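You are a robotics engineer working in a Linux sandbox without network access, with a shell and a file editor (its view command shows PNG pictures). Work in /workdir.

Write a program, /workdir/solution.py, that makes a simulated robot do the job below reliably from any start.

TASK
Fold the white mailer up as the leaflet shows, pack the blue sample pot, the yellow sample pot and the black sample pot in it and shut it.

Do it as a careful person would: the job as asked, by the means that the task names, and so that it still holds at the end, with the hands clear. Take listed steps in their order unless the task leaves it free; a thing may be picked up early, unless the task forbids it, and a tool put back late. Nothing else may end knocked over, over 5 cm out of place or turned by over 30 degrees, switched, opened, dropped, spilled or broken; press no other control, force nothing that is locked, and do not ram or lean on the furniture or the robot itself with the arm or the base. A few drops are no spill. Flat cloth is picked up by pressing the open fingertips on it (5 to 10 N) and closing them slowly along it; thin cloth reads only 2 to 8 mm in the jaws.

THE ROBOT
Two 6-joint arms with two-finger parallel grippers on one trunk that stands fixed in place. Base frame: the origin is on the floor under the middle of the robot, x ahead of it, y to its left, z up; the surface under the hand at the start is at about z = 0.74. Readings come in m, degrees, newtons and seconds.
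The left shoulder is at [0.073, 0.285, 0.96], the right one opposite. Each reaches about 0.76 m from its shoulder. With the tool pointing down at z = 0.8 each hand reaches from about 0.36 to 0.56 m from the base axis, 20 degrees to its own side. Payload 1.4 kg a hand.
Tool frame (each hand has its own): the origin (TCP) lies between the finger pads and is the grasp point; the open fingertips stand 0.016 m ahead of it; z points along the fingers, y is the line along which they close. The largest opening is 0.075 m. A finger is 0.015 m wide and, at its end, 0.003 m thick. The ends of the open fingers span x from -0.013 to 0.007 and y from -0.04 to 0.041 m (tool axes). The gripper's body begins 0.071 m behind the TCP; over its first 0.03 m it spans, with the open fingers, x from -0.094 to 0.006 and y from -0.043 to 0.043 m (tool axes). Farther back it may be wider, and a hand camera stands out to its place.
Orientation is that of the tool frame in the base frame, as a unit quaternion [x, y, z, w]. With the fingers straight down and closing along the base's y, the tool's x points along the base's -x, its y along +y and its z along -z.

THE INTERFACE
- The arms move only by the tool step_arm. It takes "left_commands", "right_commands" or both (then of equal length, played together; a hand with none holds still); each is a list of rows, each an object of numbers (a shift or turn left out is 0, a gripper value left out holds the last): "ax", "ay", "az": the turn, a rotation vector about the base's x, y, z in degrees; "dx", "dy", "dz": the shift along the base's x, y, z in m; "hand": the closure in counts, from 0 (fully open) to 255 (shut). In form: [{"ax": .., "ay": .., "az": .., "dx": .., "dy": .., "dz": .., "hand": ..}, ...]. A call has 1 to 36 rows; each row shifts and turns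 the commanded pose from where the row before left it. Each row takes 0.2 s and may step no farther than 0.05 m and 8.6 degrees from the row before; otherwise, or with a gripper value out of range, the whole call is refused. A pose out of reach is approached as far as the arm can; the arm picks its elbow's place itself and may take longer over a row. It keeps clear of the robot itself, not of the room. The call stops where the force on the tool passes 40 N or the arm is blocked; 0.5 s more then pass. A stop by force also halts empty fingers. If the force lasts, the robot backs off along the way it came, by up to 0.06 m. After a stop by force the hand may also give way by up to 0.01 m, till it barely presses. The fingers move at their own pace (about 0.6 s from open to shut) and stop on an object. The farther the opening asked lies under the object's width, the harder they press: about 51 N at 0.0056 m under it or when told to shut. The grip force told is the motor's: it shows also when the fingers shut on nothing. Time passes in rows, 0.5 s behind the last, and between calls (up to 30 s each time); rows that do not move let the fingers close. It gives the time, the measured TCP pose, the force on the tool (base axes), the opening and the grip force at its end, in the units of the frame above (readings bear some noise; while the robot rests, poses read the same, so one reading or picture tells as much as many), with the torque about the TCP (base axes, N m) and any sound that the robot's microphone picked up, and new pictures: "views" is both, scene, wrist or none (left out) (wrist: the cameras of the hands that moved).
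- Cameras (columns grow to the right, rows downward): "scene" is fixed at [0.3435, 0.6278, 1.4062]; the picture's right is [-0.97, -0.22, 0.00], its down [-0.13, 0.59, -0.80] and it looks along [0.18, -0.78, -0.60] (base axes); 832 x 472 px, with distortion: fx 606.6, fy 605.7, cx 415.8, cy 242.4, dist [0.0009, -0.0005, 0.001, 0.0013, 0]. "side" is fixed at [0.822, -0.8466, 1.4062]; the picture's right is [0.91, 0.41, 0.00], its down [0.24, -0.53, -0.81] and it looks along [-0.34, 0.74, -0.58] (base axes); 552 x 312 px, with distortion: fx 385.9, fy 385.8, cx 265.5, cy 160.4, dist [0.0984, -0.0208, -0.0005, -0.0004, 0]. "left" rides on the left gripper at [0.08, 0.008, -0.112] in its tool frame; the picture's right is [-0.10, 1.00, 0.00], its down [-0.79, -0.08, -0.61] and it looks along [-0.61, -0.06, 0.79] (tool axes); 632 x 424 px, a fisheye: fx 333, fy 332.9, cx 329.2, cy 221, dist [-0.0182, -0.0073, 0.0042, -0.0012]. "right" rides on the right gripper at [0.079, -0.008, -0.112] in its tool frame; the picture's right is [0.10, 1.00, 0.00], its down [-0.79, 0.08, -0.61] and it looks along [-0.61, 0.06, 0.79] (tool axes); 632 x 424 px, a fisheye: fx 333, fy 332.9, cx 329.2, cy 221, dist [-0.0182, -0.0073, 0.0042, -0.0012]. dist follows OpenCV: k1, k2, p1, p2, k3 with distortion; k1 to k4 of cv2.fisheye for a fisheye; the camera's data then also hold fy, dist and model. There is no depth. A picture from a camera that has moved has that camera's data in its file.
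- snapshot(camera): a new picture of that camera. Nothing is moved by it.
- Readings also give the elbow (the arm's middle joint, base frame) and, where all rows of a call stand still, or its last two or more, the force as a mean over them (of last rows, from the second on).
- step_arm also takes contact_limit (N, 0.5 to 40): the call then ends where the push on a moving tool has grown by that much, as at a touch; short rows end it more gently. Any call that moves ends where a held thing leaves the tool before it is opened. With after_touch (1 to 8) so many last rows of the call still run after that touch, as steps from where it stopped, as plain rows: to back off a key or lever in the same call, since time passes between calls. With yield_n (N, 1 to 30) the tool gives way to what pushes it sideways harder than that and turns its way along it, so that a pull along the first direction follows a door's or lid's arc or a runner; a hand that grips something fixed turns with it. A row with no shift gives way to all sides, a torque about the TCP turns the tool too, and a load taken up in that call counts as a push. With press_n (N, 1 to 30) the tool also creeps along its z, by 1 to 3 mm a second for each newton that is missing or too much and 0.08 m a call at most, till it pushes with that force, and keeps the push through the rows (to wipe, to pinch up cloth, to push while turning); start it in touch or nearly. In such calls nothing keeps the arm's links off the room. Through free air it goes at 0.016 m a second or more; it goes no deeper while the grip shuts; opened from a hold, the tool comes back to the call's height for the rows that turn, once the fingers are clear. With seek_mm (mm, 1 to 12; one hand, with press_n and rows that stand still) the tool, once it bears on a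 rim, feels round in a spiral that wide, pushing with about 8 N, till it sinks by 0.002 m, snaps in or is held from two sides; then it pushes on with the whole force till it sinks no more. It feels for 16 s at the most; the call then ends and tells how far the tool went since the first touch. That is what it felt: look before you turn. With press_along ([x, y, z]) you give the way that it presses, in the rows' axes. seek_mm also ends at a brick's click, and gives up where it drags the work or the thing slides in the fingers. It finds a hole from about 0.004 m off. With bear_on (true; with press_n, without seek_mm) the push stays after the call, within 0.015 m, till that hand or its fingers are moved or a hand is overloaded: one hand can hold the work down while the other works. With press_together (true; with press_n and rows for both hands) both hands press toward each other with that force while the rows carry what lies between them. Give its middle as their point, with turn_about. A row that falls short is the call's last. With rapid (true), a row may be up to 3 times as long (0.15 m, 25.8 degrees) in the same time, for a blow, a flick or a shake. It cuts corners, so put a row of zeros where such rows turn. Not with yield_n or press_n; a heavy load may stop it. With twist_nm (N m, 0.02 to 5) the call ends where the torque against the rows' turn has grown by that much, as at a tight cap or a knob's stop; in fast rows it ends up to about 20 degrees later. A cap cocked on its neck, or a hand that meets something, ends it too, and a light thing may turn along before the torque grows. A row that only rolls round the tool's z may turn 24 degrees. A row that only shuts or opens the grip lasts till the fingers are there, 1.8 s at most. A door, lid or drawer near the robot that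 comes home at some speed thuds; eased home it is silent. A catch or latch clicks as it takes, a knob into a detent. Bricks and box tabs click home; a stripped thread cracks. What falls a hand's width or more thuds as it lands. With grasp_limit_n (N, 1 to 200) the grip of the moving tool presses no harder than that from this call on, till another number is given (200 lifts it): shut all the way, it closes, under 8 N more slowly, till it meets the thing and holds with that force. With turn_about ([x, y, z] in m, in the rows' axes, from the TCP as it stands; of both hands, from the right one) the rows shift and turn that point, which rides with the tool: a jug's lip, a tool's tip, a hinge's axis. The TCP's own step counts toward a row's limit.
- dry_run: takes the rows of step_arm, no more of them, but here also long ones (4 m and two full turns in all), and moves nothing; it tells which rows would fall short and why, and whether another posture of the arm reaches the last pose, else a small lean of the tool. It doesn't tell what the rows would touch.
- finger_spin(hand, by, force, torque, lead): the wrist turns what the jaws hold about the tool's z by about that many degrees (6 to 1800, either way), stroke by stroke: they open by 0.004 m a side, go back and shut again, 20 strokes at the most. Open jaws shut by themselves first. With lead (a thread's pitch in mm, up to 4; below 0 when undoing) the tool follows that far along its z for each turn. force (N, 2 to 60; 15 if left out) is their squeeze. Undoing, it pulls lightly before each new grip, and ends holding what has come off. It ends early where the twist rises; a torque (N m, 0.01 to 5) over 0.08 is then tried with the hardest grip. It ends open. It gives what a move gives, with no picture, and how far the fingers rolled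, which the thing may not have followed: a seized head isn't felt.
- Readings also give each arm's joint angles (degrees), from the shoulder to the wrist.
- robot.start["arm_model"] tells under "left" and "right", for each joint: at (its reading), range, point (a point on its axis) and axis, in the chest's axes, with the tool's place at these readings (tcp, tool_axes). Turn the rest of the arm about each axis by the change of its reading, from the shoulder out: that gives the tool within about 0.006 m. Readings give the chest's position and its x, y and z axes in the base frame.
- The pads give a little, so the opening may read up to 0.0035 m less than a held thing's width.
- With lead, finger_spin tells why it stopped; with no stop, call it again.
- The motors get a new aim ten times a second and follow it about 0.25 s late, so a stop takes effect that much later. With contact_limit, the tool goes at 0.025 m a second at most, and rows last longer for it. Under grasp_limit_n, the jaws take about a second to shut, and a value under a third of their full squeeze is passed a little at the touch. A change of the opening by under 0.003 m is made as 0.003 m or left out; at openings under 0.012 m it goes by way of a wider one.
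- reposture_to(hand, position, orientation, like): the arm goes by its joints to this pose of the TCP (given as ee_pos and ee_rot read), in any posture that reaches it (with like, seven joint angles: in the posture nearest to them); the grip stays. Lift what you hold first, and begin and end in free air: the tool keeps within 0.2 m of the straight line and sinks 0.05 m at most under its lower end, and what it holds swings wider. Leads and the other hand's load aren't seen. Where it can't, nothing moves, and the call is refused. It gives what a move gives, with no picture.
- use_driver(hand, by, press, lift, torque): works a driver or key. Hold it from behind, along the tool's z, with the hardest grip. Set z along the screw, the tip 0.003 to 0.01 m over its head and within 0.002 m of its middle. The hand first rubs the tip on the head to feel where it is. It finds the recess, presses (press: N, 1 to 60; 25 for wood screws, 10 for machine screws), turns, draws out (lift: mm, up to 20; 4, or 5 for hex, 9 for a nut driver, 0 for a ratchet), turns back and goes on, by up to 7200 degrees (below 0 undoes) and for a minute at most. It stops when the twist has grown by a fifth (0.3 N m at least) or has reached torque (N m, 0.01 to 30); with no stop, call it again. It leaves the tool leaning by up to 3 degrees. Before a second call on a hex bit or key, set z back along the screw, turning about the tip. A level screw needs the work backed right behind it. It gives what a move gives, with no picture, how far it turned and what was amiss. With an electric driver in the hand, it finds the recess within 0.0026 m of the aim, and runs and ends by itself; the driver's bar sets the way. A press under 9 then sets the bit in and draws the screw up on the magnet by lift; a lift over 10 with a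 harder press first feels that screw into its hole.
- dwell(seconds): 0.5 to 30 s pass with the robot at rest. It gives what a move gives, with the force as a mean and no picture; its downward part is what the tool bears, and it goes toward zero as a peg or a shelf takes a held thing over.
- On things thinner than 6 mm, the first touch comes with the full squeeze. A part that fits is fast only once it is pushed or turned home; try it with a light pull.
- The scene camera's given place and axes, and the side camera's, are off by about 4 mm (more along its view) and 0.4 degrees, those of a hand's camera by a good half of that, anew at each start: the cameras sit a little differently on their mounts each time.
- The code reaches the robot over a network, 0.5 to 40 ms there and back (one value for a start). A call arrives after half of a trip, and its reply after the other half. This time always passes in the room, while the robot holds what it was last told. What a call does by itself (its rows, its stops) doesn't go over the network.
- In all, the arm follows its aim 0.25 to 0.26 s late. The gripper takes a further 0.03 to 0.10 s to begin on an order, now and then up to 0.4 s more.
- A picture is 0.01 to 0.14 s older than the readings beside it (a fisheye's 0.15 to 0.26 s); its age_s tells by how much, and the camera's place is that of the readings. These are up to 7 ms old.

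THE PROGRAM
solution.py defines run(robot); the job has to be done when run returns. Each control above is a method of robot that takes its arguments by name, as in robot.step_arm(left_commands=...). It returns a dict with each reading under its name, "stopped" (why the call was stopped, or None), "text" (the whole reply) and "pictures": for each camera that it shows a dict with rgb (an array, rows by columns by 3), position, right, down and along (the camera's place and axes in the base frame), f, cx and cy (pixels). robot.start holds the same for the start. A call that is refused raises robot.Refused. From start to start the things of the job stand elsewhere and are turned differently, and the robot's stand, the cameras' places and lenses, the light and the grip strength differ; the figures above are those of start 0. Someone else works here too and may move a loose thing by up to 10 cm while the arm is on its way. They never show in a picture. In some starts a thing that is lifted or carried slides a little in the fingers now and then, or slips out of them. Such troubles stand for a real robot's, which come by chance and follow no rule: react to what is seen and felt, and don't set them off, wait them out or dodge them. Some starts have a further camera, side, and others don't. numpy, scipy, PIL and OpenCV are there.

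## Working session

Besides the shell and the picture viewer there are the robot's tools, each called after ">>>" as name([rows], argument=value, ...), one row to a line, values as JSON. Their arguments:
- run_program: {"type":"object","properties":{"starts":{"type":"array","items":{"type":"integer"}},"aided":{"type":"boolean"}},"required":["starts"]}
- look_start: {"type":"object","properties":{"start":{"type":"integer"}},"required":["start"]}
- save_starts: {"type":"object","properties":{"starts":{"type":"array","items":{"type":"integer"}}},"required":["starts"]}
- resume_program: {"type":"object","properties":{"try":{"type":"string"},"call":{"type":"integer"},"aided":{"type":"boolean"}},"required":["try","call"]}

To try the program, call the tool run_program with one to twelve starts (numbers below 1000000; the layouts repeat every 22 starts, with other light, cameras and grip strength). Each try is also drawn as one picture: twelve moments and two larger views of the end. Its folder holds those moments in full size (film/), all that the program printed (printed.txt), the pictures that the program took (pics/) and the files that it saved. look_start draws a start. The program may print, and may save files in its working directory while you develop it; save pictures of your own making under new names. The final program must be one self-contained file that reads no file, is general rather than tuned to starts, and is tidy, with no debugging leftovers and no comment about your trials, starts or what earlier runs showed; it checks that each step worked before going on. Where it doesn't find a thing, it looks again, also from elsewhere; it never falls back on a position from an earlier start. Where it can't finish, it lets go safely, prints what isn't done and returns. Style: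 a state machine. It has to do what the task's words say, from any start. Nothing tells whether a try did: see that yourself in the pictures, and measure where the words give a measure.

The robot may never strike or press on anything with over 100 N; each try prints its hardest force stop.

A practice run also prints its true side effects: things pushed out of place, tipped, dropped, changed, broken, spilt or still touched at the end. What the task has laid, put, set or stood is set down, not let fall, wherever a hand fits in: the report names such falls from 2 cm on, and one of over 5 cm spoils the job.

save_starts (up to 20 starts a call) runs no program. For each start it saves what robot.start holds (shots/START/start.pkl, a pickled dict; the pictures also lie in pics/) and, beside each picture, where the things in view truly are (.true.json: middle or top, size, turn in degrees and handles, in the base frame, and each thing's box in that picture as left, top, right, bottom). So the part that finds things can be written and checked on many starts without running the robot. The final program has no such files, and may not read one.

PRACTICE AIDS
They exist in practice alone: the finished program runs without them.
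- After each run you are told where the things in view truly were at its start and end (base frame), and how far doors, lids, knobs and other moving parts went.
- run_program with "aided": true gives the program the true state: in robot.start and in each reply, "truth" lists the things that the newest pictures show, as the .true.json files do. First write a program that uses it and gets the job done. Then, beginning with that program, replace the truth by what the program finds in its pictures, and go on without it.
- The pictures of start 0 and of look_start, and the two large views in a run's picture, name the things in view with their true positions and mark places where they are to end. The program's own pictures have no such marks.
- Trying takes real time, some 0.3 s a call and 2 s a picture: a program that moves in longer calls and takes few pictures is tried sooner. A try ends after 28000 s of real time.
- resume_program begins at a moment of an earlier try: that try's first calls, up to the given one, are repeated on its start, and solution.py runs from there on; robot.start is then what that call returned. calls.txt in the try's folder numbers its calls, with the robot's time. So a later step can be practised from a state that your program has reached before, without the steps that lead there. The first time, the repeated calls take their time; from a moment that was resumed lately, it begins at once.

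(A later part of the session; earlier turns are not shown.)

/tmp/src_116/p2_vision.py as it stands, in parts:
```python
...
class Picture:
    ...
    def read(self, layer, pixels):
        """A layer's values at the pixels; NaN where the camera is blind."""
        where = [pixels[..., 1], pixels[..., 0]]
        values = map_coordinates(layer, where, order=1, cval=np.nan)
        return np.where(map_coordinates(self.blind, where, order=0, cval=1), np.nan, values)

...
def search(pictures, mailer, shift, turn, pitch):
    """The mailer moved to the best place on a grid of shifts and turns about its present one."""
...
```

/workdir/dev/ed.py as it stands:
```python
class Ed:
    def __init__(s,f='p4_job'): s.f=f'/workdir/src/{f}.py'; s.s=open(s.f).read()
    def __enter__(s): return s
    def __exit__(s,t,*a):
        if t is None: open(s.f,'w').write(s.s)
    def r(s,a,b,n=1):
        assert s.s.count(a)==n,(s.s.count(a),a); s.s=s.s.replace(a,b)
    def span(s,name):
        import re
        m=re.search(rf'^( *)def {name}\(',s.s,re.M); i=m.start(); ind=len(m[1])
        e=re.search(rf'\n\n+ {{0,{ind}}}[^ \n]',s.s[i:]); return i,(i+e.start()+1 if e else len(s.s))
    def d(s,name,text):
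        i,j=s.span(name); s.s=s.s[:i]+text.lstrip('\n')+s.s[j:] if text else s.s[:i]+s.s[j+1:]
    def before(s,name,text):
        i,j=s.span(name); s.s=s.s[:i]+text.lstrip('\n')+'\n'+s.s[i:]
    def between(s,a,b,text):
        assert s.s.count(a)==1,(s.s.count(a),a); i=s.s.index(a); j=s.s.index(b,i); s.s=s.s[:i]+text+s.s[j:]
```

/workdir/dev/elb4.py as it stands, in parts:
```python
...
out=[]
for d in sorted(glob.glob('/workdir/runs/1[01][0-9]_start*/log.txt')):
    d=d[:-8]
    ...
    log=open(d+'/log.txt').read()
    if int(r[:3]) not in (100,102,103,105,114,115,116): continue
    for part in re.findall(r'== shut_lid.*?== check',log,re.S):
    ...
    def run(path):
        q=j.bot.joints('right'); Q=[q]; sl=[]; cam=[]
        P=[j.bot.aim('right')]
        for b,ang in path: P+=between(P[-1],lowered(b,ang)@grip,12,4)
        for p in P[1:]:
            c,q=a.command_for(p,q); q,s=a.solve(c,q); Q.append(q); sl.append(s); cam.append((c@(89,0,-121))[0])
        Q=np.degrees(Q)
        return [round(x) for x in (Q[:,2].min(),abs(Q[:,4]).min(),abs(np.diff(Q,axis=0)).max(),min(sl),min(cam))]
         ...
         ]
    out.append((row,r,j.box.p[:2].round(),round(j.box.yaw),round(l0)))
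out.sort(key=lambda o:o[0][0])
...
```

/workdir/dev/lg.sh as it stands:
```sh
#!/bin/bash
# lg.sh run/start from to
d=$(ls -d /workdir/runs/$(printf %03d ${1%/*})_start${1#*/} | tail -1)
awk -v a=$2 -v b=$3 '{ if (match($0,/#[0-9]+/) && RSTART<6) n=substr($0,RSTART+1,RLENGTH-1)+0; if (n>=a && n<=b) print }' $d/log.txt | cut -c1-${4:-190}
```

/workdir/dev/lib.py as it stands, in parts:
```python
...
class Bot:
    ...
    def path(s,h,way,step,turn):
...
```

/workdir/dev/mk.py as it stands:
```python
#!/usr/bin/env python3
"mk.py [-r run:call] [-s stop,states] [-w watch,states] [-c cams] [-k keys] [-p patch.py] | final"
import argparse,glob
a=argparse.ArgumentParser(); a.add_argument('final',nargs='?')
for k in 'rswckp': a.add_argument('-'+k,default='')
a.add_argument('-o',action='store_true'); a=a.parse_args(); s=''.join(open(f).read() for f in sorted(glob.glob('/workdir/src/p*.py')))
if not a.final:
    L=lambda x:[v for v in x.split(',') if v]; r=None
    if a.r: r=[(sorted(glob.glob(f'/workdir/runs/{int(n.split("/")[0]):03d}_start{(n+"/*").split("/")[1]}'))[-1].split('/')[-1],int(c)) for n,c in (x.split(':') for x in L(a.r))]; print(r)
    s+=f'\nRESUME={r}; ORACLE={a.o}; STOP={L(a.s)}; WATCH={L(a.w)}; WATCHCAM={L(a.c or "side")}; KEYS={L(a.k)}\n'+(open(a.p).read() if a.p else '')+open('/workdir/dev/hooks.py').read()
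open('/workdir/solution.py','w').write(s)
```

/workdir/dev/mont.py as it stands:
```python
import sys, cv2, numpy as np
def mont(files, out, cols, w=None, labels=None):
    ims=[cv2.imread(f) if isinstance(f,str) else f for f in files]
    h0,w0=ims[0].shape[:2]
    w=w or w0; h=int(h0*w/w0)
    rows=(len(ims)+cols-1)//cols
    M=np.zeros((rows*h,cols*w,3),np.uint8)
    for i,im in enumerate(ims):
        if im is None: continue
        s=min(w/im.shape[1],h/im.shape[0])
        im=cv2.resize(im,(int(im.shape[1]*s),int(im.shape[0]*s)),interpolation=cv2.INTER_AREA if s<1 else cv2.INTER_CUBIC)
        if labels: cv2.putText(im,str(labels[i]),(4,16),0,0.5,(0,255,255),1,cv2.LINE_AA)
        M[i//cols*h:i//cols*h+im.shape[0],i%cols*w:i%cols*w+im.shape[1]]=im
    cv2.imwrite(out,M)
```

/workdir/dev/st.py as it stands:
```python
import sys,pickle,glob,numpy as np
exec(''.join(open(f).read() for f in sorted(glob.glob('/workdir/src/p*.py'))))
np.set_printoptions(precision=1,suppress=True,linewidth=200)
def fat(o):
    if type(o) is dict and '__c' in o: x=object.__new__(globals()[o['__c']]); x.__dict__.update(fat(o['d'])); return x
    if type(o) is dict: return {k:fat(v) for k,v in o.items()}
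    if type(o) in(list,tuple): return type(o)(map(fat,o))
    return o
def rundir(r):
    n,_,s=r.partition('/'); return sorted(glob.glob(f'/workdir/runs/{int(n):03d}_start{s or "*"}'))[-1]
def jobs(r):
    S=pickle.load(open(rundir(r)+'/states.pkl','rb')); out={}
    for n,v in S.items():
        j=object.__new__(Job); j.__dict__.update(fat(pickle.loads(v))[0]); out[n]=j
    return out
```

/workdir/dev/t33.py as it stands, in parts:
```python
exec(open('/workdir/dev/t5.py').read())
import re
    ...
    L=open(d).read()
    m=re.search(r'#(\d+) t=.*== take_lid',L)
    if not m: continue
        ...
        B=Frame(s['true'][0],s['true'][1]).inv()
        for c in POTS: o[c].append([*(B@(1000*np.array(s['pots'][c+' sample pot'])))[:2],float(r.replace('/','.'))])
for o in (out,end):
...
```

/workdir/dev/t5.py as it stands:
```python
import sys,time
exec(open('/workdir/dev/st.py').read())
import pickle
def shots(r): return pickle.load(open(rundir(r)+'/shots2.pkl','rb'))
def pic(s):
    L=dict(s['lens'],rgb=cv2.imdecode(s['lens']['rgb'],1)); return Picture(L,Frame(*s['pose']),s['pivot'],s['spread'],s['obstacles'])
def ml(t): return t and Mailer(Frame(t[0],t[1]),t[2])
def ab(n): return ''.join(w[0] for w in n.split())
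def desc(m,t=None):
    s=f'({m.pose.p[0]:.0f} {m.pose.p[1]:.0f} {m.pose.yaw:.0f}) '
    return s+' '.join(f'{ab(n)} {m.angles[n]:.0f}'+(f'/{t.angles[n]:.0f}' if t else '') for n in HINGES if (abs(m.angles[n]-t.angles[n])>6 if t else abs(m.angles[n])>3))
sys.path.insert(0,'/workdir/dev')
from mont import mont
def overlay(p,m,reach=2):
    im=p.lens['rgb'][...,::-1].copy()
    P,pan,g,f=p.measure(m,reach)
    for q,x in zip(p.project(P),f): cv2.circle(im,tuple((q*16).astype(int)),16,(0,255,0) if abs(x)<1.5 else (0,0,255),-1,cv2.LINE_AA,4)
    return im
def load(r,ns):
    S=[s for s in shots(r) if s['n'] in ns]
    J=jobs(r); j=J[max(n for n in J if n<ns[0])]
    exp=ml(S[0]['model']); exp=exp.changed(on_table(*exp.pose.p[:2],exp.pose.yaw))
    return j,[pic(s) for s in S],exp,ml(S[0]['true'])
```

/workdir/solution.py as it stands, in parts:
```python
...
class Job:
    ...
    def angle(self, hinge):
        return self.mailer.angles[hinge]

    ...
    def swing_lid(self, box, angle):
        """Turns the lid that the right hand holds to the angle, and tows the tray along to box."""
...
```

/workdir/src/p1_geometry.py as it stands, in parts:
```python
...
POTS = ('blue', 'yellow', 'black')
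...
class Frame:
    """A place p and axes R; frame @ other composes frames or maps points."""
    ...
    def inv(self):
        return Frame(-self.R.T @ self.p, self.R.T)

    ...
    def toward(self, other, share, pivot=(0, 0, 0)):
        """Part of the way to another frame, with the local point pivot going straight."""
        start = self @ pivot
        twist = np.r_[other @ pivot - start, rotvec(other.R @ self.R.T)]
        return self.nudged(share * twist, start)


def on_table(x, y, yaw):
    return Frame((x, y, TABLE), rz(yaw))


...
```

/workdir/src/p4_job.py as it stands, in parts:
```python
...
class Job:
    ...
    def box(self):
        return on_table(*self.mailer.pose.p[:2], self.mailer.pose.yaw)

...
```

```bash
cd /workdir && cat > dev/t34.py <<'E'
exec(open('/workdir/dev/t5.py').read())
import re
for d in sorted(glob.glob(f'/workdir/runs/{sys.argv[1]}_start*/log.txt')):
    r=d.split('/')[-2].replace('_start','/')
    L=open(d).read()
    m=re.search(r'#(\d+) t=.*== take_lid',L)
    if not m: continue
    S=[s for s in shots(r) if s['n']>int(m[1])]
    o=[];last=None
    for s in S:
        B=Frame(s['true'][0],s['true'][1]).inv()
        v=[(B@(1000*np.array(s['pots'][c+' sample pot'])))[0] for c in POTS]
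        o.append(f"{s['state'][:2]}{s['n']%100}:{v[0]:.0f}/{v[2]:.0f}")
    print(r,*o)
E
python3 dev/t34.py 120; dev/lg.sh 120/149 500 530 200
```

```text
120/141 ta25:20/-22 ta26:20/-22 ch57:22/-21 ch58:22/-21 tu60:22/-21 tu62:16/-30 tu64:16/-30 tu66:16/-30 tu68:16/-30 tu70:16/-31 tu72:16/-31 tu74:15/-32 tu76:15/-32 sh78:16/-32 sh80:15/-32 sh82:15/-32 sh85:15/-32 ch88:15/-32 ch89:15/-32
120/144 ta2:21/-23 ta3:21/-23 ch34:21/-24 ch35:21/-24 tu37:21/-24 tu39:16/-31 tu41:16/-31 tu43:16/-32 tu45:16/-31 tu47:16/-31 tu49:16/-31 tu51:15/-32 tu53:15/-33 sh55:15/-33 sh57:16/-32 sh59:15/-32 sh62:15/-32 ch65:15/-32 ch66:15/-32
120/145 ta19:22/-21 ta20:22/-21 ch52:22/-21 ch53:22/-21 tu55:23/-21 tu57:16/-30 tu59:16/-30 tu61:16/-30 tu63:15/-30 tu65:15/-30 tu67:15/-30 tu69:15/-31 tu71:14/-32 sh73:15/-31 sh75:15/-32 sh77:15/-32 sh80:14/-32 ch83:14/-32 ch84:14/-32 sh87:14/-32 sh89:14/-32 sh92:14/-32 ch95:14/-32 ch96:14/-32
120/146 ta50:19/-18 ta51:19/-18 ch81:20/-18 ch82:20/-18 tu84:20/-18 tu86:15/-25 tu88:15/-25 tu90:14/-26 tu92:14/-26 tu94:14/-26 tu96:14/-26 tu98:14/-26 tu0:15/-26 sh2:14/-27 sh4:14/-27 sh6:14/-27 sh9:14/-27 ch12:14/-27 ch13:14/-27
120/147 ta70:20/-21 ta71:20/-21 ch2:19/-22 ch3:19/-22 tu5:19/-22 tu7:14/-28 tu9:14/-28 tu11:14/-29 tu13:14/-29 tu15:14/-28 tu17:14/-28 tu19:14/-29 tu21:13/-29 sh23:13/-29 sh25:14/-29 sh27:13/-29 sh30:13/-29 ch33:13/-29 ch34:13/-29 sh37:13/-29 sh39:13/-29 sh42:13/-29 ch45:13/-29 ch46:13/-29
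120/148 ta94:25/-17 ta95:25/-17 ch26:26/-17 ch27:26/-17 tu29:26/-16 tu31:24/-21 tu33:24/-21 tu35:23/-21 tu37:23/-22 tu39:22/-22 tu41:23/-21 tu43:22/-23 tu45:21/-23 sh47:21/-23 sh49:22/-22 sh51:23/-22 sh54:23/-22 ch57:22/-22 ch58:22/-22
120/149 ta80:24/-26 ta81:24/-26 ch11:23/-27 ch12:23/-27 tu14:24/-27 tu16:19/-33 tu18:20/-34 tu20:19/-33 tu22:19/-33 tu24:19/-34 tu26:19/-34 tu28:19/-35 tu30:19/-34 sh32:20/-35 sh34:19/-35 sh36:18/-35 sh39:18/-35 ch42:18/-35 ch43:18/-35
120/150 ta98:21/-19 ta99:21/-19 ch30:21/-19 ch31:21/-19 tu33:21/-19 tu35:16/-27 tu37:16/-27 tu39:16/-26 tu41:16/-26 tu43:15/-27 tu45:15/-27 tu47:15/-28 tu49:14/-28 sh51:16/-27 sh53:16/-26 sh55:16/-26 sh58:16/-26 ch61:15/-26 ch62:15/-26 sh65:15/-26 sh67:15/-26 sh70:15/-26 ch73:15/-26 ch74:15/-26
120/53 ta7:20/-24 ta8:20/-24 ch38:21/-23 ch39:21/-23 tu41:21/-23 tu43:14/-30 tu45:14/-30 tu47:15/-31 tu49:15/-30 tu51:14/-31 tu53:14/-31 tu55:14/-32 tu57:13/-32 sh59:13/-33 sh61:15/-32 sh63:15/-32 sh66:15/-32 ch69:15/-32 ch70:15/-32
120/65 ta92:29/-18 ta93:29/-18 ch25:27/-19 ch26:27/-19 tu28:27/-19 tu30:20/-28 tu32:20/-28 tu34:21/-28 tu36:20/-28 tu38:20/-29 tu40:20/-29 tu42:20/-29 tu44:20/-30 sh46:19/-30 sh48:20/-30 sh50:20/-29 sh53:20/-29 ch56:20/-29 ch57:20/-29
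120/75 ta94:19/-22 ta95:19/-22 ch34:20/-20 ch35:20/-20 tu37:20/-20 tu39:17/-25 tu41:17/-25 tu43:17/-25 tu45:17/-25 tu47:17/-25 tu49:17/-24 tu51:16/-26 tu53:16/-26 sh55:16/-26 sh57:16/-26 sh59:16/-26 sh62:16/-26 ch65:16/-26 ch66:16/-26
120/87 ta99:27/-19 ta0:27/-19 ch31:26/-20 ch32:26/-20 tu34:26/-20 tu36:21/-27 tu38:21/-27 tu40:20/-28 tu42:22/-27 tu44:21/-28 tu46:21/-27 tu48:20/-29 tu50:20/-29 sh52:19/-29 sh54:19/-29 sh56:21/-28 sh59:21/-29 ch62:20/-29 ch63:20/-29
   #500 r(74 -128 128) o(89 72 1.8) e(-1 -2 -2) F(2 -1 -1) w64.4
   #501 r(53 -54 132) o(88 72 0.5) e(4 -10 -3) F(-4 -1 -0) w15.4
   #502 r(55 -54 133) o(89 72 0.4) e(1 -7 -1) F(3 -5 0) w6.3
   #503 r(54 -54 133) o(89 72 0.3) e(0 -7 -2) F(-2 -4 -0) w6.1
   #504 r(54 -55 133) o(90 72 -0.2) e(0 -1 -0) F(3 -1 -0) w5.7
#504 t=884 real=1378 == check_wings right
   #505 r(52 -63 131) o(90 73 -0.5) e(1 2 2) F(2 1 0) w14.1
   #506 r(53 -64 131) o(89 73 -0.5) e(1 0 2) F(-1 2 -0) w5.5
   #507 r(53 -65 131) o(90 73 -1.4) e(0 -0 0) F(7 0 -2) w5.5
   #508 l(44 143 141) o(-93 53 -1.8) e(-7 1 -9) F(-1 -2 -4) w25.6
   #509 r(63 -62 131) o(94 72 -1.1) e(-4 -3 -2) F(-4 1 0) w5.1
   #510 l(-90 148 184) o(-61 26 0.1) e(-4 1 -5) F(0 0 -1) w74.5
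  #512 look (392 -3 -2) moved(0 -3 -2) sup 0.79 err[1.5 3.1 0.4] lW 105/104 rW 174/172 riw 93/99
#512 t=898 real=1411 == tuck_in right
   #513 l(-81 359 154) o(1 13 -0.5) e(-5 -2 -6) F(-2 -2 -2) w74.5
      true [1.5 3.1 0.4] 0 l 0 tf 0 lW 104 rW 172
   #515 r(62 -2 102) o(109 68 -57.4) e(-2 -2 2) F(1 -1 3) w5.3
      true [44.2 54.1 14.6] 0 l 54 tf 0 lW 103 rW 172
   #517 l(-65 -32 149) o(-1 8 -0.7) e(-1 2 -2) F(3 -4 3) w0.0
      true [-0.6 -0.6  0.7] 1 l 55 tf 5 lW 103 rW 172
   #519 l(-72 -33 132) o(-1 14 -1.1) e(-0 -1 10) F(2 -1 5) w0.0 r(1 -60 97) o(96 66 -57.7) e(-3 -3 -3) F(-1 -2 -1) w4.6
      true [-0.6 -0.6  0.6] 0 l 58 tf 20 lW 103 rW 172
   #521 l(-61 -33 96) o(-1 40 0.3) e(-13 1 2) F(-2 -4 4) w0.0 r(1 -59 97) o(97 66 -58.9) e(15 -11 7) F(2 -2 1) w4.6
      true [-0.6 -0.6  0.6] 0 l 59 tf 93 lW 103 rW 172
   #523 l(-50 -37 87) o(-0 48 -1.0) e(-23 -1 -11) F(-4 -4 2) w0.0 r(2 -59 99) o(97 66 -58.5) e(20 -13 11) F(3 -1 0) w4.4
      true [0.6 0.1 0.5] 0 l 58 tf 115 lW 103 rW 172
   #525 l(-49 -36 86) o(-1 48 -0.3) e(-28 0 -18) F(-6 0 -0) w0.0 r(3 -59 99) o(97 66 -58.5) e(20 -13 11) F(4 -1 0) w4.4
      true [0.6 0.1 0.6] 0 l 58 tf 115 lW 103 rW 172
   #527 l(-48 -36 74) o(-1 48 0.1) e(-28 2 -18) F(-4 -0 1) w0.0 r(2 -59 90) o(97 65 -69.4) e(24 -14 14) F(3 -2 5) w4.4
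      true [ 6.6 -0.1 -0.6] 1 l 68 tf 115 lW 103 rW 172
   #529 l(-79 -34 75) o(-1 48 0.1) e(-3 1 -6) F(1 -3 -2) w0.0 r(3 -62 87) o(98 63 -70.4) e(3 -4 1) F(1 1 2) w4.4
      true [ 7.4 -1.3 -1.4] 0 l 69 tf 103 lW 103 rW 172
#530 t=918 real=1460 == shut_lid right
```

```bash
cd /workdir && python3 - <<'E'
s=open('dev/elb4.py').read()
i=s.index('    row=['); k=s.index('    out.append')
s=s[:i]+'''    mid=lambda y:on_table(440,50,y)
    row=[run([(j.box.toward(mid(y),s),l0+(a1-l0)*s) for s in S]+[(mid(y).toward(box,s),a1+(58-a1)*s) for s in S]) for y,a1 in ((0,0),(4,0),(4,10),(12,15),(12,25))]
'''+s[k:]
s=s.replace("1[01][0-9]_start","1[012][0-9]_start").replace("114,115,116)","114,115,116,120)")
open('dev/elb6.py','w').write(s)
E
python3 dev/elb6.py | tail -17; python3 dev/t34.py 116 | sed 's/ sh.* ch/ .. ch/' | cut -c1-150
```

```text
89
[[ 72  16   4  14 400]
 [ 58  16   4  14 401]
 [ 78  16   3  14 401]
 [ 62  16   6  14 403]
 [ 81  16   5  14 403]]
[[ 88.  21.   4.  19. 456.]
 [ 78.  20.   5.  18. 457.]
 [ 93.  21.   4.  19. 457.]
 [ 80.  19.   7.  17. 459.]
 [ 95.  20.   5.  18. 457.]]
[[100  25   6  23 488]
 [ 92  23   9  21 487]
 [104  26   5  24 490]
 [ 94  23   8  21 489]
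 [106  24   5  22 489]]
115 [57.  58.7 60.  62.  62. ] [-48. -46. -39. -36. -34.]
116/120 ta32:16/-24 ta33:16/-24 ch64:16/-24 ch65:16/-24 .. ch0:13/-28
116/121 ta7:21/-20 ta8:21/-20 ch40:20/-21 ch41:20/-21 .. ch76:18/-25
116/122 ta26:18/-24 ta27:18/-24 ch58:17/-24 ch59:17/-24 .. ch82:17/-27
116/123 ta37:19/-24 ta38:19/-24 ch69:19/-23 ch70:19/-23 .. ch5:18/-25
116/124 ta36:14/-20 ta37:14/-20 ch68:15/-21 ch69:15/-21 .. ch92:13/-23
116/125 ta7:21/-21 ta8:21/-21 ch40:21/-22 ch41:21/-22 .. ch64:20/-24
116/126 ta99:22/-22 ta0:22/-22 ch31:23/-20 ch32:23/-20 .. ch55:21/-24
116/127 ta46:24/-26 ta47:24/-26 ch79:24/-26 ch80:24/-26 .. ch3:22/-30
116/128 ta97:22/-21 ta98:22/-21 ch29:22/-21 ch30:22/-21 .. ch65:21/-22
116/129 ta35:20/-23 ta36:20/-23 ch67:19/-23 ch68:19/-23 .. ch91:19/-26
116/130 ta44:19/-21 ta45:19/-21 ch76:19/-22 ch77:19/-22 .. ch0:18/-25
116/131 ta50:23/-19 ta51:23/-19 ch82:24/-17 ch83:24/-17 .. ch18:22/-22
```

```bash
cd /workdir && python3 - <<'E'
import sys; sys.path.insert(0,'dev')
from ed import Ed
with Ed('p4_job') as e:
    e.r('''        self.swing_lid(box, 58)
''','''        # The tray slides smoothly under an upright lid, but the arm can only turn it lower down.
        self.swing_lid(Frame(box.p), self.angle('lid'))
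        self.swing_lid(box, 58)
''')
E
python3 dev/mk.py -w tuck_in,shut_lid -c scene -k l,tf,lW,rW && python3 -m py_compile solution.py
```

```text
(no output)
```

>>> run_program(starts=[141,149,87,151,152,153,154,155,156,157,158,159], aided=true)

```text
start 141: the program ran to its end; ended at 874 s after 475 calls; force stops 0; side effects: none; picture: runs/121_start141/film.png
truly, at the start (base frame, m): white mailer middle [0.367, -0.077, 0.741], turned -57.0 degrees; blue sample pot middle [0.37, 0.309, 0.752], turned -81.0 degrees; white mailer inside top [0.37, -0.074, 0.743], turned -57.0 degrees; yellow sample pot middle [0.583, -0.261, 0.752], turned -25.0 degrees; black sample pot middle [0.548, -0.378, 0.752], turned 2.0 degrees; white mailer left wall top middle [0.279, 0.057, 0.741], turned to 0.0 degrees (shut 90.0, open 0.0); white mailer left outer wall middle [0.298, 0.028, 0.741], turned to 0.0 degrees (shut 90.0, open 0.0); white mailer left inner wall middle [0.26, 0.086, 0.741], turned to 0.0 degrees (shut 90.0, open 0.0); white mailer left front ear middle [0.226, -0.029, 0.741], turned to -0.0 degrees (shut 90.0, open 0.0); white mailer left back ear middle [0.379, 0.072, 0.741], turned to 0.0 degrees (shut 90.0, open 0.0); white mailer right front ear middle [0.355, -0.225, 0.741], turned to -0.0 degrees (shut 90.0, open 0.0); white mailer front wall middle [0.29, -0.128, 0.741], turned to 0.0 degrees (shut 90.0, open 0.0); white mailer back wall middle [0.445, -0.025, 0.741], turned to -0.0 degrees (shut 90.0, open 0.0); white mailer right outer wall middle [0.436, -0.181, 0.741], turned to 0.0 degrees (shut 90.0, open 0.0); white mailer right wall top middle [0.455, -0.21, 0.741], turned to 0.0 degrees (shut 90.0, open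 0.0); white mailer left lid wing middle [0.464, 0.113, 0.741], turned to 0.0 degrees (shut 90.0, open 0.0)
truly, at the end (base frame, m): white mailer middle [0.447, 0.044, 0.741], turned -81.0 degrees; blue sample pot middle [0.462, 0.077, 0.755], turned -74.0 degrees; white mailer inside top [0.451, 0.045, 0.743], turned -81.0 degrees; yellow sample pot middle [0.467, 0.016, 0.755], turned -21.0 degrees; black sample pot middle [0.42, 0.039, 0.755], turned 21.0 degrees; white mailer left wall top middle [0.433, 0.133, 0.805], turned to 80.6 degrees (shut 90.0, open 0.0); white mailer left front ear middle [0.399, 0.128, 0.772], turned to 89.5 degrees (shut 90.0, open 0.0); white mailer left outer wall middle [0.433, 0.136, 0.773], turned to 89.6 degrees (shut 90.0, open 0.0); white mailer left inner wall middle [0.434, 0.129, 0.775], turned to 98.7 degrees (shut 90.0, open 0.0); white mailer left lid wing middle [0.435, 0.12, 0.779], turned to 103.2 degrees (shut 90.0, open 0.0); white mailer left back ear middle [0.466, 0.138, 0.771], turned to 89.6 degrees (shut 90.0, open 0.0); white mailer lid middle [0.447, 0.044, 0.802], turned to 91.0 degrees (shut 90.0, open 0.0); white mailer front wall middle [0.386, 0.034, 0.773], turned to 89.2 degrees (shut 90.0, open 0.0); white mailer tuck flap middle [0.389, 0.035, 0.772], turned to 88.6 degrees (shut 90.0, open 0.0); white mailer right wall top middle [0.461, -0.045, 0.805], turned to 80.0 degrees (shut 90.0, open 0.0); white mailer right outer wall middle [0.462, -0.048, 0.773], turned to 89.6 degrees (shut 90.0, open 0.0)
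truly, parts that move: white mailer left wall top turns from 90 (shut) to 0 (open) degrees: 0 at the start, 0 to 98.1 on the way, 80.6 at the end; white mailer left outer wall turns from 90 (shut) to 0 (open) degrees: 0 at the start, 0 to 90.4 on the way, 89.6 at the end; white mailer left inner wall turns from 90 (shut) to 0 (open) degrees: 0 at the start, 0 to 106.7 on the way, 98.7 at the end; white mailer left front ear turns from 90 (shut) to 0 (open) degrees: -0 at the start, -21.9 to 148.4 on the way, 89.5 at the end; white mailer left back ear turns from 90 (shut) to 0 (open) degrees: 0 at the start, 0 to 153.3 on the way, 89.6 at the end; white mailer right front ear turns from 90 (shut) to 0 (open) degrees: -0 at the start, -21.9 to 150.5 on the way, 89.6 at the end; white mailer front wall turns from 90 (shut) to 0 (open) degrees: 0 at the start, 0 to 145.9 on the way, 89.2 at the end; white mailer back wall turns from 90 (shut) to 0 (open) degrees: -0 at the start, -0.4 to 91.2 on the way, 91.2 at the end
DONE #475 t=874 real=1642 end

start 149: the program ran to its end; ended at 966 s after 567 calls; force stops 0; side effects: none; picture: runs/121_start149/film.png
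truly, at the start (base frame, m): white mailer middle [0.447, 0.221, 0.741], turned 85.0 degrees; blue sample pot middle [0.26, 0.444, 0.752], turned 153.0 degrees; white mailer inside top [0.443, 0.222, 0.743], turned 85.0 degrees; yellow sample pot middle [0.435, -0.225, 0.752], turned -122.0 degrees; black sample pot middle [0.592, -0.186, 0.752], turned 147.0 degrees; white mailer lid middle [0.263, 0.236, 0.741], turned to -0.0 degrees (shut 90.0, open 0.0); white mailer back wall middle [0.354, 0.229, 0.741], turned to -0.0 degrees (shut 90.0, open 0.0); white mailer right lid wing middle [0.27, 0.341, 0.741], turned to 0.0 degrees (shut 90.0, open 0.0); white mailer right back ear middle [0.365, 0.346, 0.741], turned to 0.0 degrees (shut 90.0, open 0.0); white mailer left lid wing middle [0.253, 0.131, 0.741], turned to 0.0 degrees (shut 90.0, open 0.0); white mailer tuck flap middle [0.175, 0.243, 0.741], turned to -0.0 degrees (shut 90.0, open 0.0); white mailer left back ear middle [0.346, 0.112, 0.741], turned to 0.0 degrees (shut 90.0, open 0.0); white mailer right outer wall middle [0.457, 0.346, 0.741], turned to 0.0 degrees (shut 90.0, open 0.0); white mailer left outer wall middle [0.437, 0.097, 0.741], turned to 0.0 degrees (shut 90.0, open 0.0); white mailer right wall top middle [0.46, 0.381, 0.741], turned to 0.0 degrees (shut 90.0, open 0.0); white mailer left wall top middle [0.434, 0.062, 0.741], turned to 0.0 degrees (shut 90.0, open 0.0)
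truly, at the end (base frame, m): white mailer middle [0.442, 0.039, 0.741], turned -80.0 degrees; blue sample pot middle [0.459, 0.069, 0.755], turned 90.0 degrees; white mailer inside top [0.446, 0.039, 0.743], turned -80.0 degrees; black sample pot middle [0.415, 0.032, 0.755], turned 145.0 degrees; white mailer left wall top middle [0.426, 0.128, 0.805], turned to 80.6 degrees (shut 90.0, open 0.0); white mailer left front ear middle [0.392, 0.122, 0.772], turned to 89.5 degrees (shut 90.0, open 0.0); white mailer left outer wall middle [0.426, 0.131, 0.773], turned to 89.6 degrees (shut 90.0, open 0.0); white mailer left inner wall middle [0.427, 0.124, 0.775], turned to 98.7 degrees (shut 90.0, open 0.0); white mailer left lid wing middle [0.429, 0.114, 0.779], turned to 103.2 degrees (shut 90.0, open 0.0); white mailer left back ear middle [0.459, 0.133, 0.771], turned to 89.6 degrees (shut 90.0, open 0.0); white mailer lid middle [0.442, 0.039, 0.802], turned to 91.1 degrees (shut 90.0, open 0.0); white mailer front wall middle [0.381, 0.028, 0.773], turned to 89.2 degrees (shut 90.0, open 0.0); white mailer tuck flap middle [0.384, 0.029, 0.772], turned to 88.5 degrees (shut 90.0, open 0.0); white mailer right front ear middle [0.423, -0.056, 0.772], turned to 89.5 degrees (shut 90.0, open 0.0); white mailer right wall top middle [0.457, -0.05, 0.805], turned to 81.6 degrees (shut 90.0, open 0.0); white mailer back wall middle [0.502, 0.049, 0.773], turned to 91.2 degrees (shut 90.0, open 0.0)
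truly, parts that move: white mailer lid turns from 90 (shut) to 0 (open) degrees: -0 at the start, -1.6 to 91.1 on the way, 91.1 at the end; white mailer back wall turns from 90 (shut) to 0 (open) degrees: -0 at the start, -0.5 to 91.2 on the way, 91.2 at the end; white mailer right lid wing turns from 90 (shut) to 0 (open) degrees: 0 at the start, -0.1 to 172 on the way, 103.3 at the end; white mailer right back ear turns from 90 (shut) to 0 (open) degrees: 0 at the start, 0 to 152.9 on the way, 89.6 at the end; white mailer left lid wing turns from 90 (shut) to 0 (open) degrees: 0 at the start, 0 to 172 on the way, 103.2 at the end; white mailer tuck flap turns from 90 (shut) to 0 (open) degrees: -0 at the start, -0 to 115.2 on the way, 88.5 at the end; white mailer left back ear turns from 90 (shut) to 0 (open) degrees: 0 at the start, 0 to 153.6 on the way, 89.6 at the end; white mailer right outer wall turns from 90 (shut) to 0 (open) degrees: 0 at the start, 0 to 90.4 on the way, 89.6 at the end
DONE #567 t=966 real=1786 end

start 87: the program ran to its end; ended at 824 s after 467 calls; force stops 0; side effects: none; picture: runs/121_start87/film.png
truly, at the start (base frame, m): white mailer middle [0.446, -0.058, 0.741], turned 4.0 degrees; blue sample pot middle [0.27, 0.347, 0.752], turned 133.0 degrees; white mailer inside top [0.445, -0.054, 0.743], turned 4.0 degrees; yellow sample pot middle [0.394, -0.329, 0.752], turned -12.0 degrees; black sample pot middle [0.429, -0.26, 0.752], turned -172.0 degrees; white mailer left lid wing middle [0.329, 0.12, 0.741], turned to 0.0 degrees (shut 90.0, open 0.0); white mailer left back ear middle [0.323, 0.026, 0.741], turned to 0.0 degrees (shut 90.0, open 0.0); white mailer left front ear middle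 [0.334, -0.157, 0.741], turned to -0.0 degrees (shut 90.0, open 0.0); white mailer lid middle [0.434, 0.126, 0.741], turned to -0.0 degrees (shut 90.0, open 0.0); white mailer back wall middle [0.44, 0.035, 0.741], turned to -0.0 degrees (shut 90.0, open 0.0); white mailer front wall middle [0.452, -0.151, 0.741], turned to 0.0 degrees (shut 90.0, open 0.0); white mailer tuck flap middle [0.429, 0.213, 0.741], turned to -0.0 degrees (shut 90.0, open 0.0); white mailer left outer wall middle [0.321, -0.066, 0.741], turned to 0.0 degrees (shut 90.0, open 0.0); white mailer left wall top middle [0.286, -0.068, 0.741], turned to 0.0 degrees (shut 90.0, open 0.0); white mailer left inner wall middle [0.252, -0.07, 0.741], turned to 0.0 degrees (shut 90.0, open 0.0); white mailer right lid wing middle [0.539, 0.134, 0.741], turned to 0.0 degrees (shut 90.0, open 0.0)
truly, at the end (base frame, m): white mailer middle [0.478, 0.049, 0.741], turned -80.0 degrees; blue sample pot middle [0.499, 0.079, 0.755], turned 96.0 degrees; white mailer inside top [0.482, 0.05, 0.743], turned -80.0 degrees; yellow sample pot middle [0.505, 0.025, 0.755], turned 3.0 degrees; black sample pot middle [0.456, 0.046, 0.755], turned -167.0 degrees; white mailer left wall top middle [0.463, 0.138, 0.805], turned to 79.9 degrees (shut 90.0, open 0.0); white mailer left front ear middle [0.429, 0.132, 0.772], turned to 89.6 degrees (shut 90.0, open 0.0); white mailer left outer wall middle [0.462, 0.141, 0.773], turned to 89.6 degrees (shut 90.0, open 0.0); white mailer left inner wall middle [0.464, 0.134, 0.775], turned to 99.4 degrees (shut 90.0, open 0.0); white mailer left lid wing middle [0.466, 0.125, 0.779], turned to 103.2 degrees (shut 90.0, open 0.0); white mailer left back ear middle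 [0.496, 0.143, 0.771], turned to 89.6 degrees (shut 90.0, open 0.0); white mailer lid middle [0.478, 0.049, 0.802], turned to 91.2 degrees (shut 90.0, open 0.0); white mailer front wall middle [0.417, 0.039, 0.773], turned to 89.3 degrees (shut 90.0, open 0.0); white mailer tuck flap middle [0.42, 0.039, 0.772], turned to 88.4 degrees (shut 90.0, open 0.0); white mailer right front ear middle [0.459, -0.046, 0.772], turned to 89.5 degrees (shut 90.0, open 0.0); white mailer right wall top middle [0.493, -0.04, 0.805], turned to 82.2 degrees (shut 90.0, open 0.0)
truly, parts that move: white mailer left lid wing turns from 90 (shut) to 0 (open) degrees: 0 at the start, 0 to 172 on the way, 103.2 at the end; white mailer left back ear turns from 90 (shut) to 0 (open) degrees: 0 at the start, 0 to 153.9 on the way, 89.6 at the end; white mailer left front ear turns from 90 (shut) to 0 (open) degrees: -0 at the start, -27.8 to 149.4 on the way, 89.6 at the end; white mailer lid turns from 90 (shut) to 0 (open) degrees: -0 at the start, -1.7 to 91.2 on the way, 91.2 at the end; white mailer back wall turns from 90 (shut) to 0 (open) degrees: -0 at the start, -0.2 to 91.2 on the way, 91.2 at the end; white mailer front wall turns from 90 (shut) to 0 (open) degrees: 0 at the start, 0 to 148.4 on the way, 89.3 at the end; white mailer tuck flap turns from 90 (shut) to 0 (open) degrees: -0 at the start, -0 to 115.2 on the way, 88.4 at the end; white mailer left outer wall turns from 90 (shut) to 0 (open) degrees: 0 at the start, 0 to 90.4 on the way, 89.6 at the end
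DONE #467 t=824 real=1526 end

start 151: the program ran to its end; ended at 848 s after 480 calls; force stops 0; side effects: none; picture: runs/121_start151/film.png
truly, at the start (base frame, m): white mailer middle [0.394, -0.077, 0.741], turned -58.0 degrees; blue sample pot middle [0.426, 0.182, 0.752], turned 51.0 degrees; white mailer inside top [0.397, -0.074, 0.743], turned -58.0 degrees; yellow sample pot middle [0.3, -0.312, 0.752], turned 85.0 degrees; black sample pot middle [0.354, -0.438, 0.752], turned 166.0 degrees; white mailer left wall top middle [0.31, 0.059, 0.741], turned to 0.0 degrees (shut 90.0, open 0.0); white mailer left inner wall middle [0.291, 0.088, 0.741], turned to 0.0 degrees (shut 90.0, open 0.0); white mailer left outer wall middle [0.328, 0.03, 0.741], turned to 0.0 degrees (shut 90.0, open 0.0); white mailer left front ear middle [0.254, -0.025, 0.741], turned to -0.0 degrees (shut 90.0, open 0.0); white mailer right front ear middle [0.378, -0.225, 0.741], turned to -0.0 degrees (shut 90.0, open 0.0); white mailer left back ear middle [0.41, 0.072, 0.741], turned to 0.0 degrees (shut 90.0, open 0.0); white mailer front wall middle [0.315, -0.126, 0.741], turned to 0.0 degrees (shut 90.0, open 0.0); white mailer right outer wall middle [0.46, -0.183, 0.741], turned to 0.0 degrees (shut 90.0, open 0.0); white mailer right wall top middle [0.479, -0.212, 0.741], turned to 0.0 degrees (shut 90.0, open 0.0); white mailer back wall middle [0.473, -0.027, 0.741], turned to -0.0 degrees (shut 90.0, open 0.0); white mailer right inner wall middle [0.497, -0.241, 0.741], turned to 0.0 degrees (shut 90.0, open 0.0)
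truly, at the end (base frame, m): white mailer middle [0.448, 0.049, 0.741], turned -81.0 degrees; blue sample pot middle [0.463, 0.084, 0.755], turned 81.0 degrees; white mailer inside top [0.452, 0.049, 0.743], turned -81.0 degrees; yellow sample pot middle [0.474, 0.023, 0.755], turned 64.0 degrees; black sample pot middle [0.424, 0.043, 0.755], turned -156.0 degrees; white mailer left wall top middle [0.434, 0.138, 0.805], turned to 82.5 degrees (shut 90.0, open 0.0); white mailer left front ear middle [0.4, 0.132, 0.772], turned to 89.5 degrees (shut 90.0, open 0.0); white mailer left outer wall middle [0.433, 0.141, 0.773], turned to 89.6 degrees (shut 90.0, open 0.0); white mailer left inner wall middle [0.434, 0.134, 0.774], turned to 96.8 degrees (shut 90.0, open 0.0); white mailer left lid wing middle [0.436, 0.125, 0.779], turned to 103.2 degrees (shut 90.0, open 0.0); white mailer left back ear middle [0.467, 0.143, 0.771], turned to 89.6 degrees (shut 90.0, open 0.0); white mailer lid middle [0.448, 0.049, 0.802], turned to 91.1 degrees (shut 90.0, open 0.0); white mailer front wall middle [0.387, 0.039, 0.773], turned to 89.3 degrees (shut 90.0, open 0.0); white mailer tuck flap middle [0.39, 0.04, 0.772], turned to 88.5 degrees (shut 90.0, open 0.0); white mailer right front ear middle [0.428, -0.046, 0.772], turned to 89.5 degrees (shut 90.0, open 0.0); white mailer right wall top middle [0.462, -0.04, 0.805], turned to 80.6 degrees (shut 90.0, open 0.0)
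truly, parts that move: white mailer left wall top turns from 90 (shut) to 0 (open) degrees: 0 at the start, 0 to 98.1 on the way, 82.5 at the end; white mailer left inner wall turns from 90 (shut) to 0 (open) degrees: 0 at the start, 0 to 110.1 on the way, 96.8 at the end; white mailer left outer wall turns from 90 (shut) to 0 (open) degrees: 0 at the start, -0.1 to 90.4 on the way, 89.6 at the end; white mailer left front ear turns from 90 (shut) to 0 (open) degrees: -0 at the start, -27.8 to 150.3 on the way, 89.5 at the end; white mailer right front ear turns from 90 (shut) to 0 (open) degrees: -0 at the start, -27.8 to 150.1 on the way, 89.5 at the end; white mailer left back ear turns from 90 (shut) to 0 (open) degrees: 0 at the start, 0 to 153.4 on the way, 89.6 at the end; white mailer front wall turns from 90 (shut) to 0 (open) degrees: 0 at the start, 0 to 148.3 on the way, 89.3 at the end; white mailer right outer wall turns from 90 (shut) to 0 (open) degrees: 0 at the start, 0 to 90.4 on the way, 89.6 at the end
DONE #480 t=848 real=1554 end

start 152: the program ran to its end; ended at 866 s after 495 calls; force stops 0; side effects: none; picture: runs/121_start152/film.png
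truly, at the start (base frame, m): white mailer middle [0.555, 0.092, 0.741], turned 79.0 degrees; blue sample pot middle [0.473, 0.446, 0.752], turned 128.0 degrees; white mailer inside top [0.551, 0.093, 0.743], turned 79.0 degrees; yellow sample pot middle [0.563, -0.227, 0.752], turned -98.0 degrees; black sample pot middle [0.657, -0.267, 0.752], turned 25.0 degrees; white mailer tuck flap middle [0.288, 0.144, 0.741], turned to -0.0 degrees (shut 90.0, open 0.0); white mailer lid middle [0.374, 0.127, 0.741], turned to -0.0 degrees (shut 90.0, open 0.0); white mailer left lid wing middle [0.353, 0.024, 0.741], turned to 0.0 degrees (shut 90.0, open 0.0); white mailer right lid wing middle [0.393, 0.231, 0.741], turned to 0.0 degrees (shut 90.0, open 0.0); white mailer back wall middle [0.463, 0.11, 0.741], turned to -0.0 degrees (shut 90.0, open 0.0); white mailer left back ear middle [0.442, -0.006, 0.741], turned to 0.0 degrees (shut 90.0, open 0.0); white mailer right back ear middle [0.487, 0.225, 0.741], turned to 0.0 degrees (shut 90.0, open 0.0); white mailer left outer wall middle [0.531, -0.031, 0.741], turned to 0.0 degrees (shut 90.0, open 0.0); white mailer right outer wall middle [0.579, 0.215, 0.741], turned to 0.0 degrees (shut 90.0, open 0.0); white mailer left wall top middle [0.524, -0.065, 0.741], turned to 0.0 degrees (shut 90.0, open 0.0); white mailer right wall top middle [0.585, 0.249, 0.741], turned to 0.0 degrees (shut 90.0, open 0.0)
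truly, at the end (base frame, m): white mailer middle [0.444, 0.04, 0.741], turned -81.0 degrees; blue sample pot middle [0.459, 0.07, 0.755], turned 117.0 degrees; white mailer inside top [0.448, 0.041, 0.743], turned -81.0 degrees; yellow sample pot middle [0.468, 0.012, 0.755], turned -95.0 degrees; black sample pot middle [0.42, 0.034, 0.755], turned 31.0 degrees; white mailer left wall top middle [0.43, 0.129, 0.805], turned to 82.3 degrees (shut 90.0, open 0.0); white mailer left front ear middle [0.396, 0.124, 0.772], turned to 89.5 degrees (shut 90.0, open 0.0); white mailer left outer wall middle [0.43, 0.132, 0.773], turned to 89.6 degrees (shut 90.0, open 0.0); white mailer left inner wall middle [0.431, 0.125, 0.774], turned to 97.0 degrees (shut 90.0, open 0.0); white mailer left lid wing middle [0.432, 0.116, 0.779], turned to 103.2 degrees (shut 90.0, open 0.0); white mailer left back ear middle [0.463, 0.134, 0.771], turned to 89.6 degrees (shut 90.0, open 0.0); white mailer lid middle [0.445, 0.04, 0.802], turned to 91.1 degrees (shut 90.0, open 0.0); white mailer front wall middle [0.383, 0.03, 0.773], turned to 89.2 degrees (shut 90.0, open 0.0); white mailer tuck flap middle [0.386, 0.031, 0.772], turned to 88.5 degrees (shut 90.0, open 0.0); white mailer right front ear middle [0.425, -0.054, 0.772], turned to 89.5 degrees (shut 90.0, open 0.0); white mailer right wall top middle [0.459, -0.049, 0.805], turned to 81.1 degrees (shut 90.0, open 0.0)
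truly, parts that move: white mailer tuck flap turns from 90 (shut) to 0 (open) degrees: -0 at the start, -0 to 115.2 on the way, 88.5 at the end; white mailer lid turns from 90 (shut) to 0 (open) degrees: -0 at the start, -0.7 to 91.1 on the way, 91.1 at the end; white mailer left lid wing turns from 90 (shut) to 0 (open) degrees: 0 at the start, 0 to 172 on the way, 103.2 at the end; white mailer right lid wing turns from 90 (shut) to 0 (open) degrees: 0 at the start, -2 to 172 on the way, 103.3 at the end; white mailer back wall turns from 90 (shut) to 0 (open) degrees: -0 at the start, -0.3 to 91.2 on the way, 91.1 at the end; white mailer left back ear turns from 90 (shut) to 0 (open) degrees: 0 at the start, 0 to 154.1 on the way, 89.6 at the end; white mailer right back ear turns from 90 (shut) to 0 (open) degrees: 0 at the start, 0 to 153.6 on the way, 89.6 at the end; white mailer left outer wall turns from 90 (shut) to 0 (open) degrees: 0 at the start, -0.4 to 90.4 on the way, 89.6 at the end
DONE #495 t=866 real=1665 end

start 153: the program ran to its end; ended at 846 s after 472 calls; force stops 0; side effects: none; picture: runs/121_start153/film.png
truly, at the start (base frame, m): white mailer middle [0.446, -0.058, 0.741], turned 4.0 degrees; blue sample pot middle [0.27, 0.347, 0.752], turned 133.0 degrees; white mailer inside top [0.445, -0.054, 0.743], turned 4.0 degrees; yellow sample pot middle [0.394, -0.329, 0.752], turned -12.0 degrees; black sample pot middle [0.429, -0.26, 0.752], turned -172.0 degrees; white mailer left back ear middle [0.323, 0.026, 0.741], turned to 0.0 degrees (shut 90.0, open 0.0); white mailer left lid wing middle [0.329, 0.12, 0.741], turned to 0.0 degrees (shut 90.0, open 0.0); white mailer left wall top middle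 [0.286, -0.068, 0.741], turned to 0.0 degrees (shut 90.0, open 0.0); white mailer left inner wall middle [0.252, -0.07, 0.741], turned to 0.0 degrees (shut 90.0, open 0.0); white mailer left outer wall middle [0.321, -0.066, 0.741], turned to 0.0 degrees (shut 90.0, open 0.0); white mailer left front ear middle [0.334, -0.157, 0.741], turned to -0.0 degrees (shut 90.0, open 0.0); white mailer back wall middle [0.44, 0.035, 0.741], turned to -0.0 degrees (shut 90.0, open 0.0); white mailer lid middle [0.434, 0.126, 0.741], turned to -0.0 degrees (shut 90.0, open 0.0); white mailer front wall middle [0.452, -0.151, 0.741], turned to 0.0 degrees (shut 90.0, open 0.0); white mailer tuck flap middle [0.429, 0.213, 0.741], turned to -0.0 degrees (shut 90.0, open 0.0); white mailer right lid wing middle [0.539, 0.134, 0.741], turned to 0.0 degrees (shut 90.0, open 0.0)
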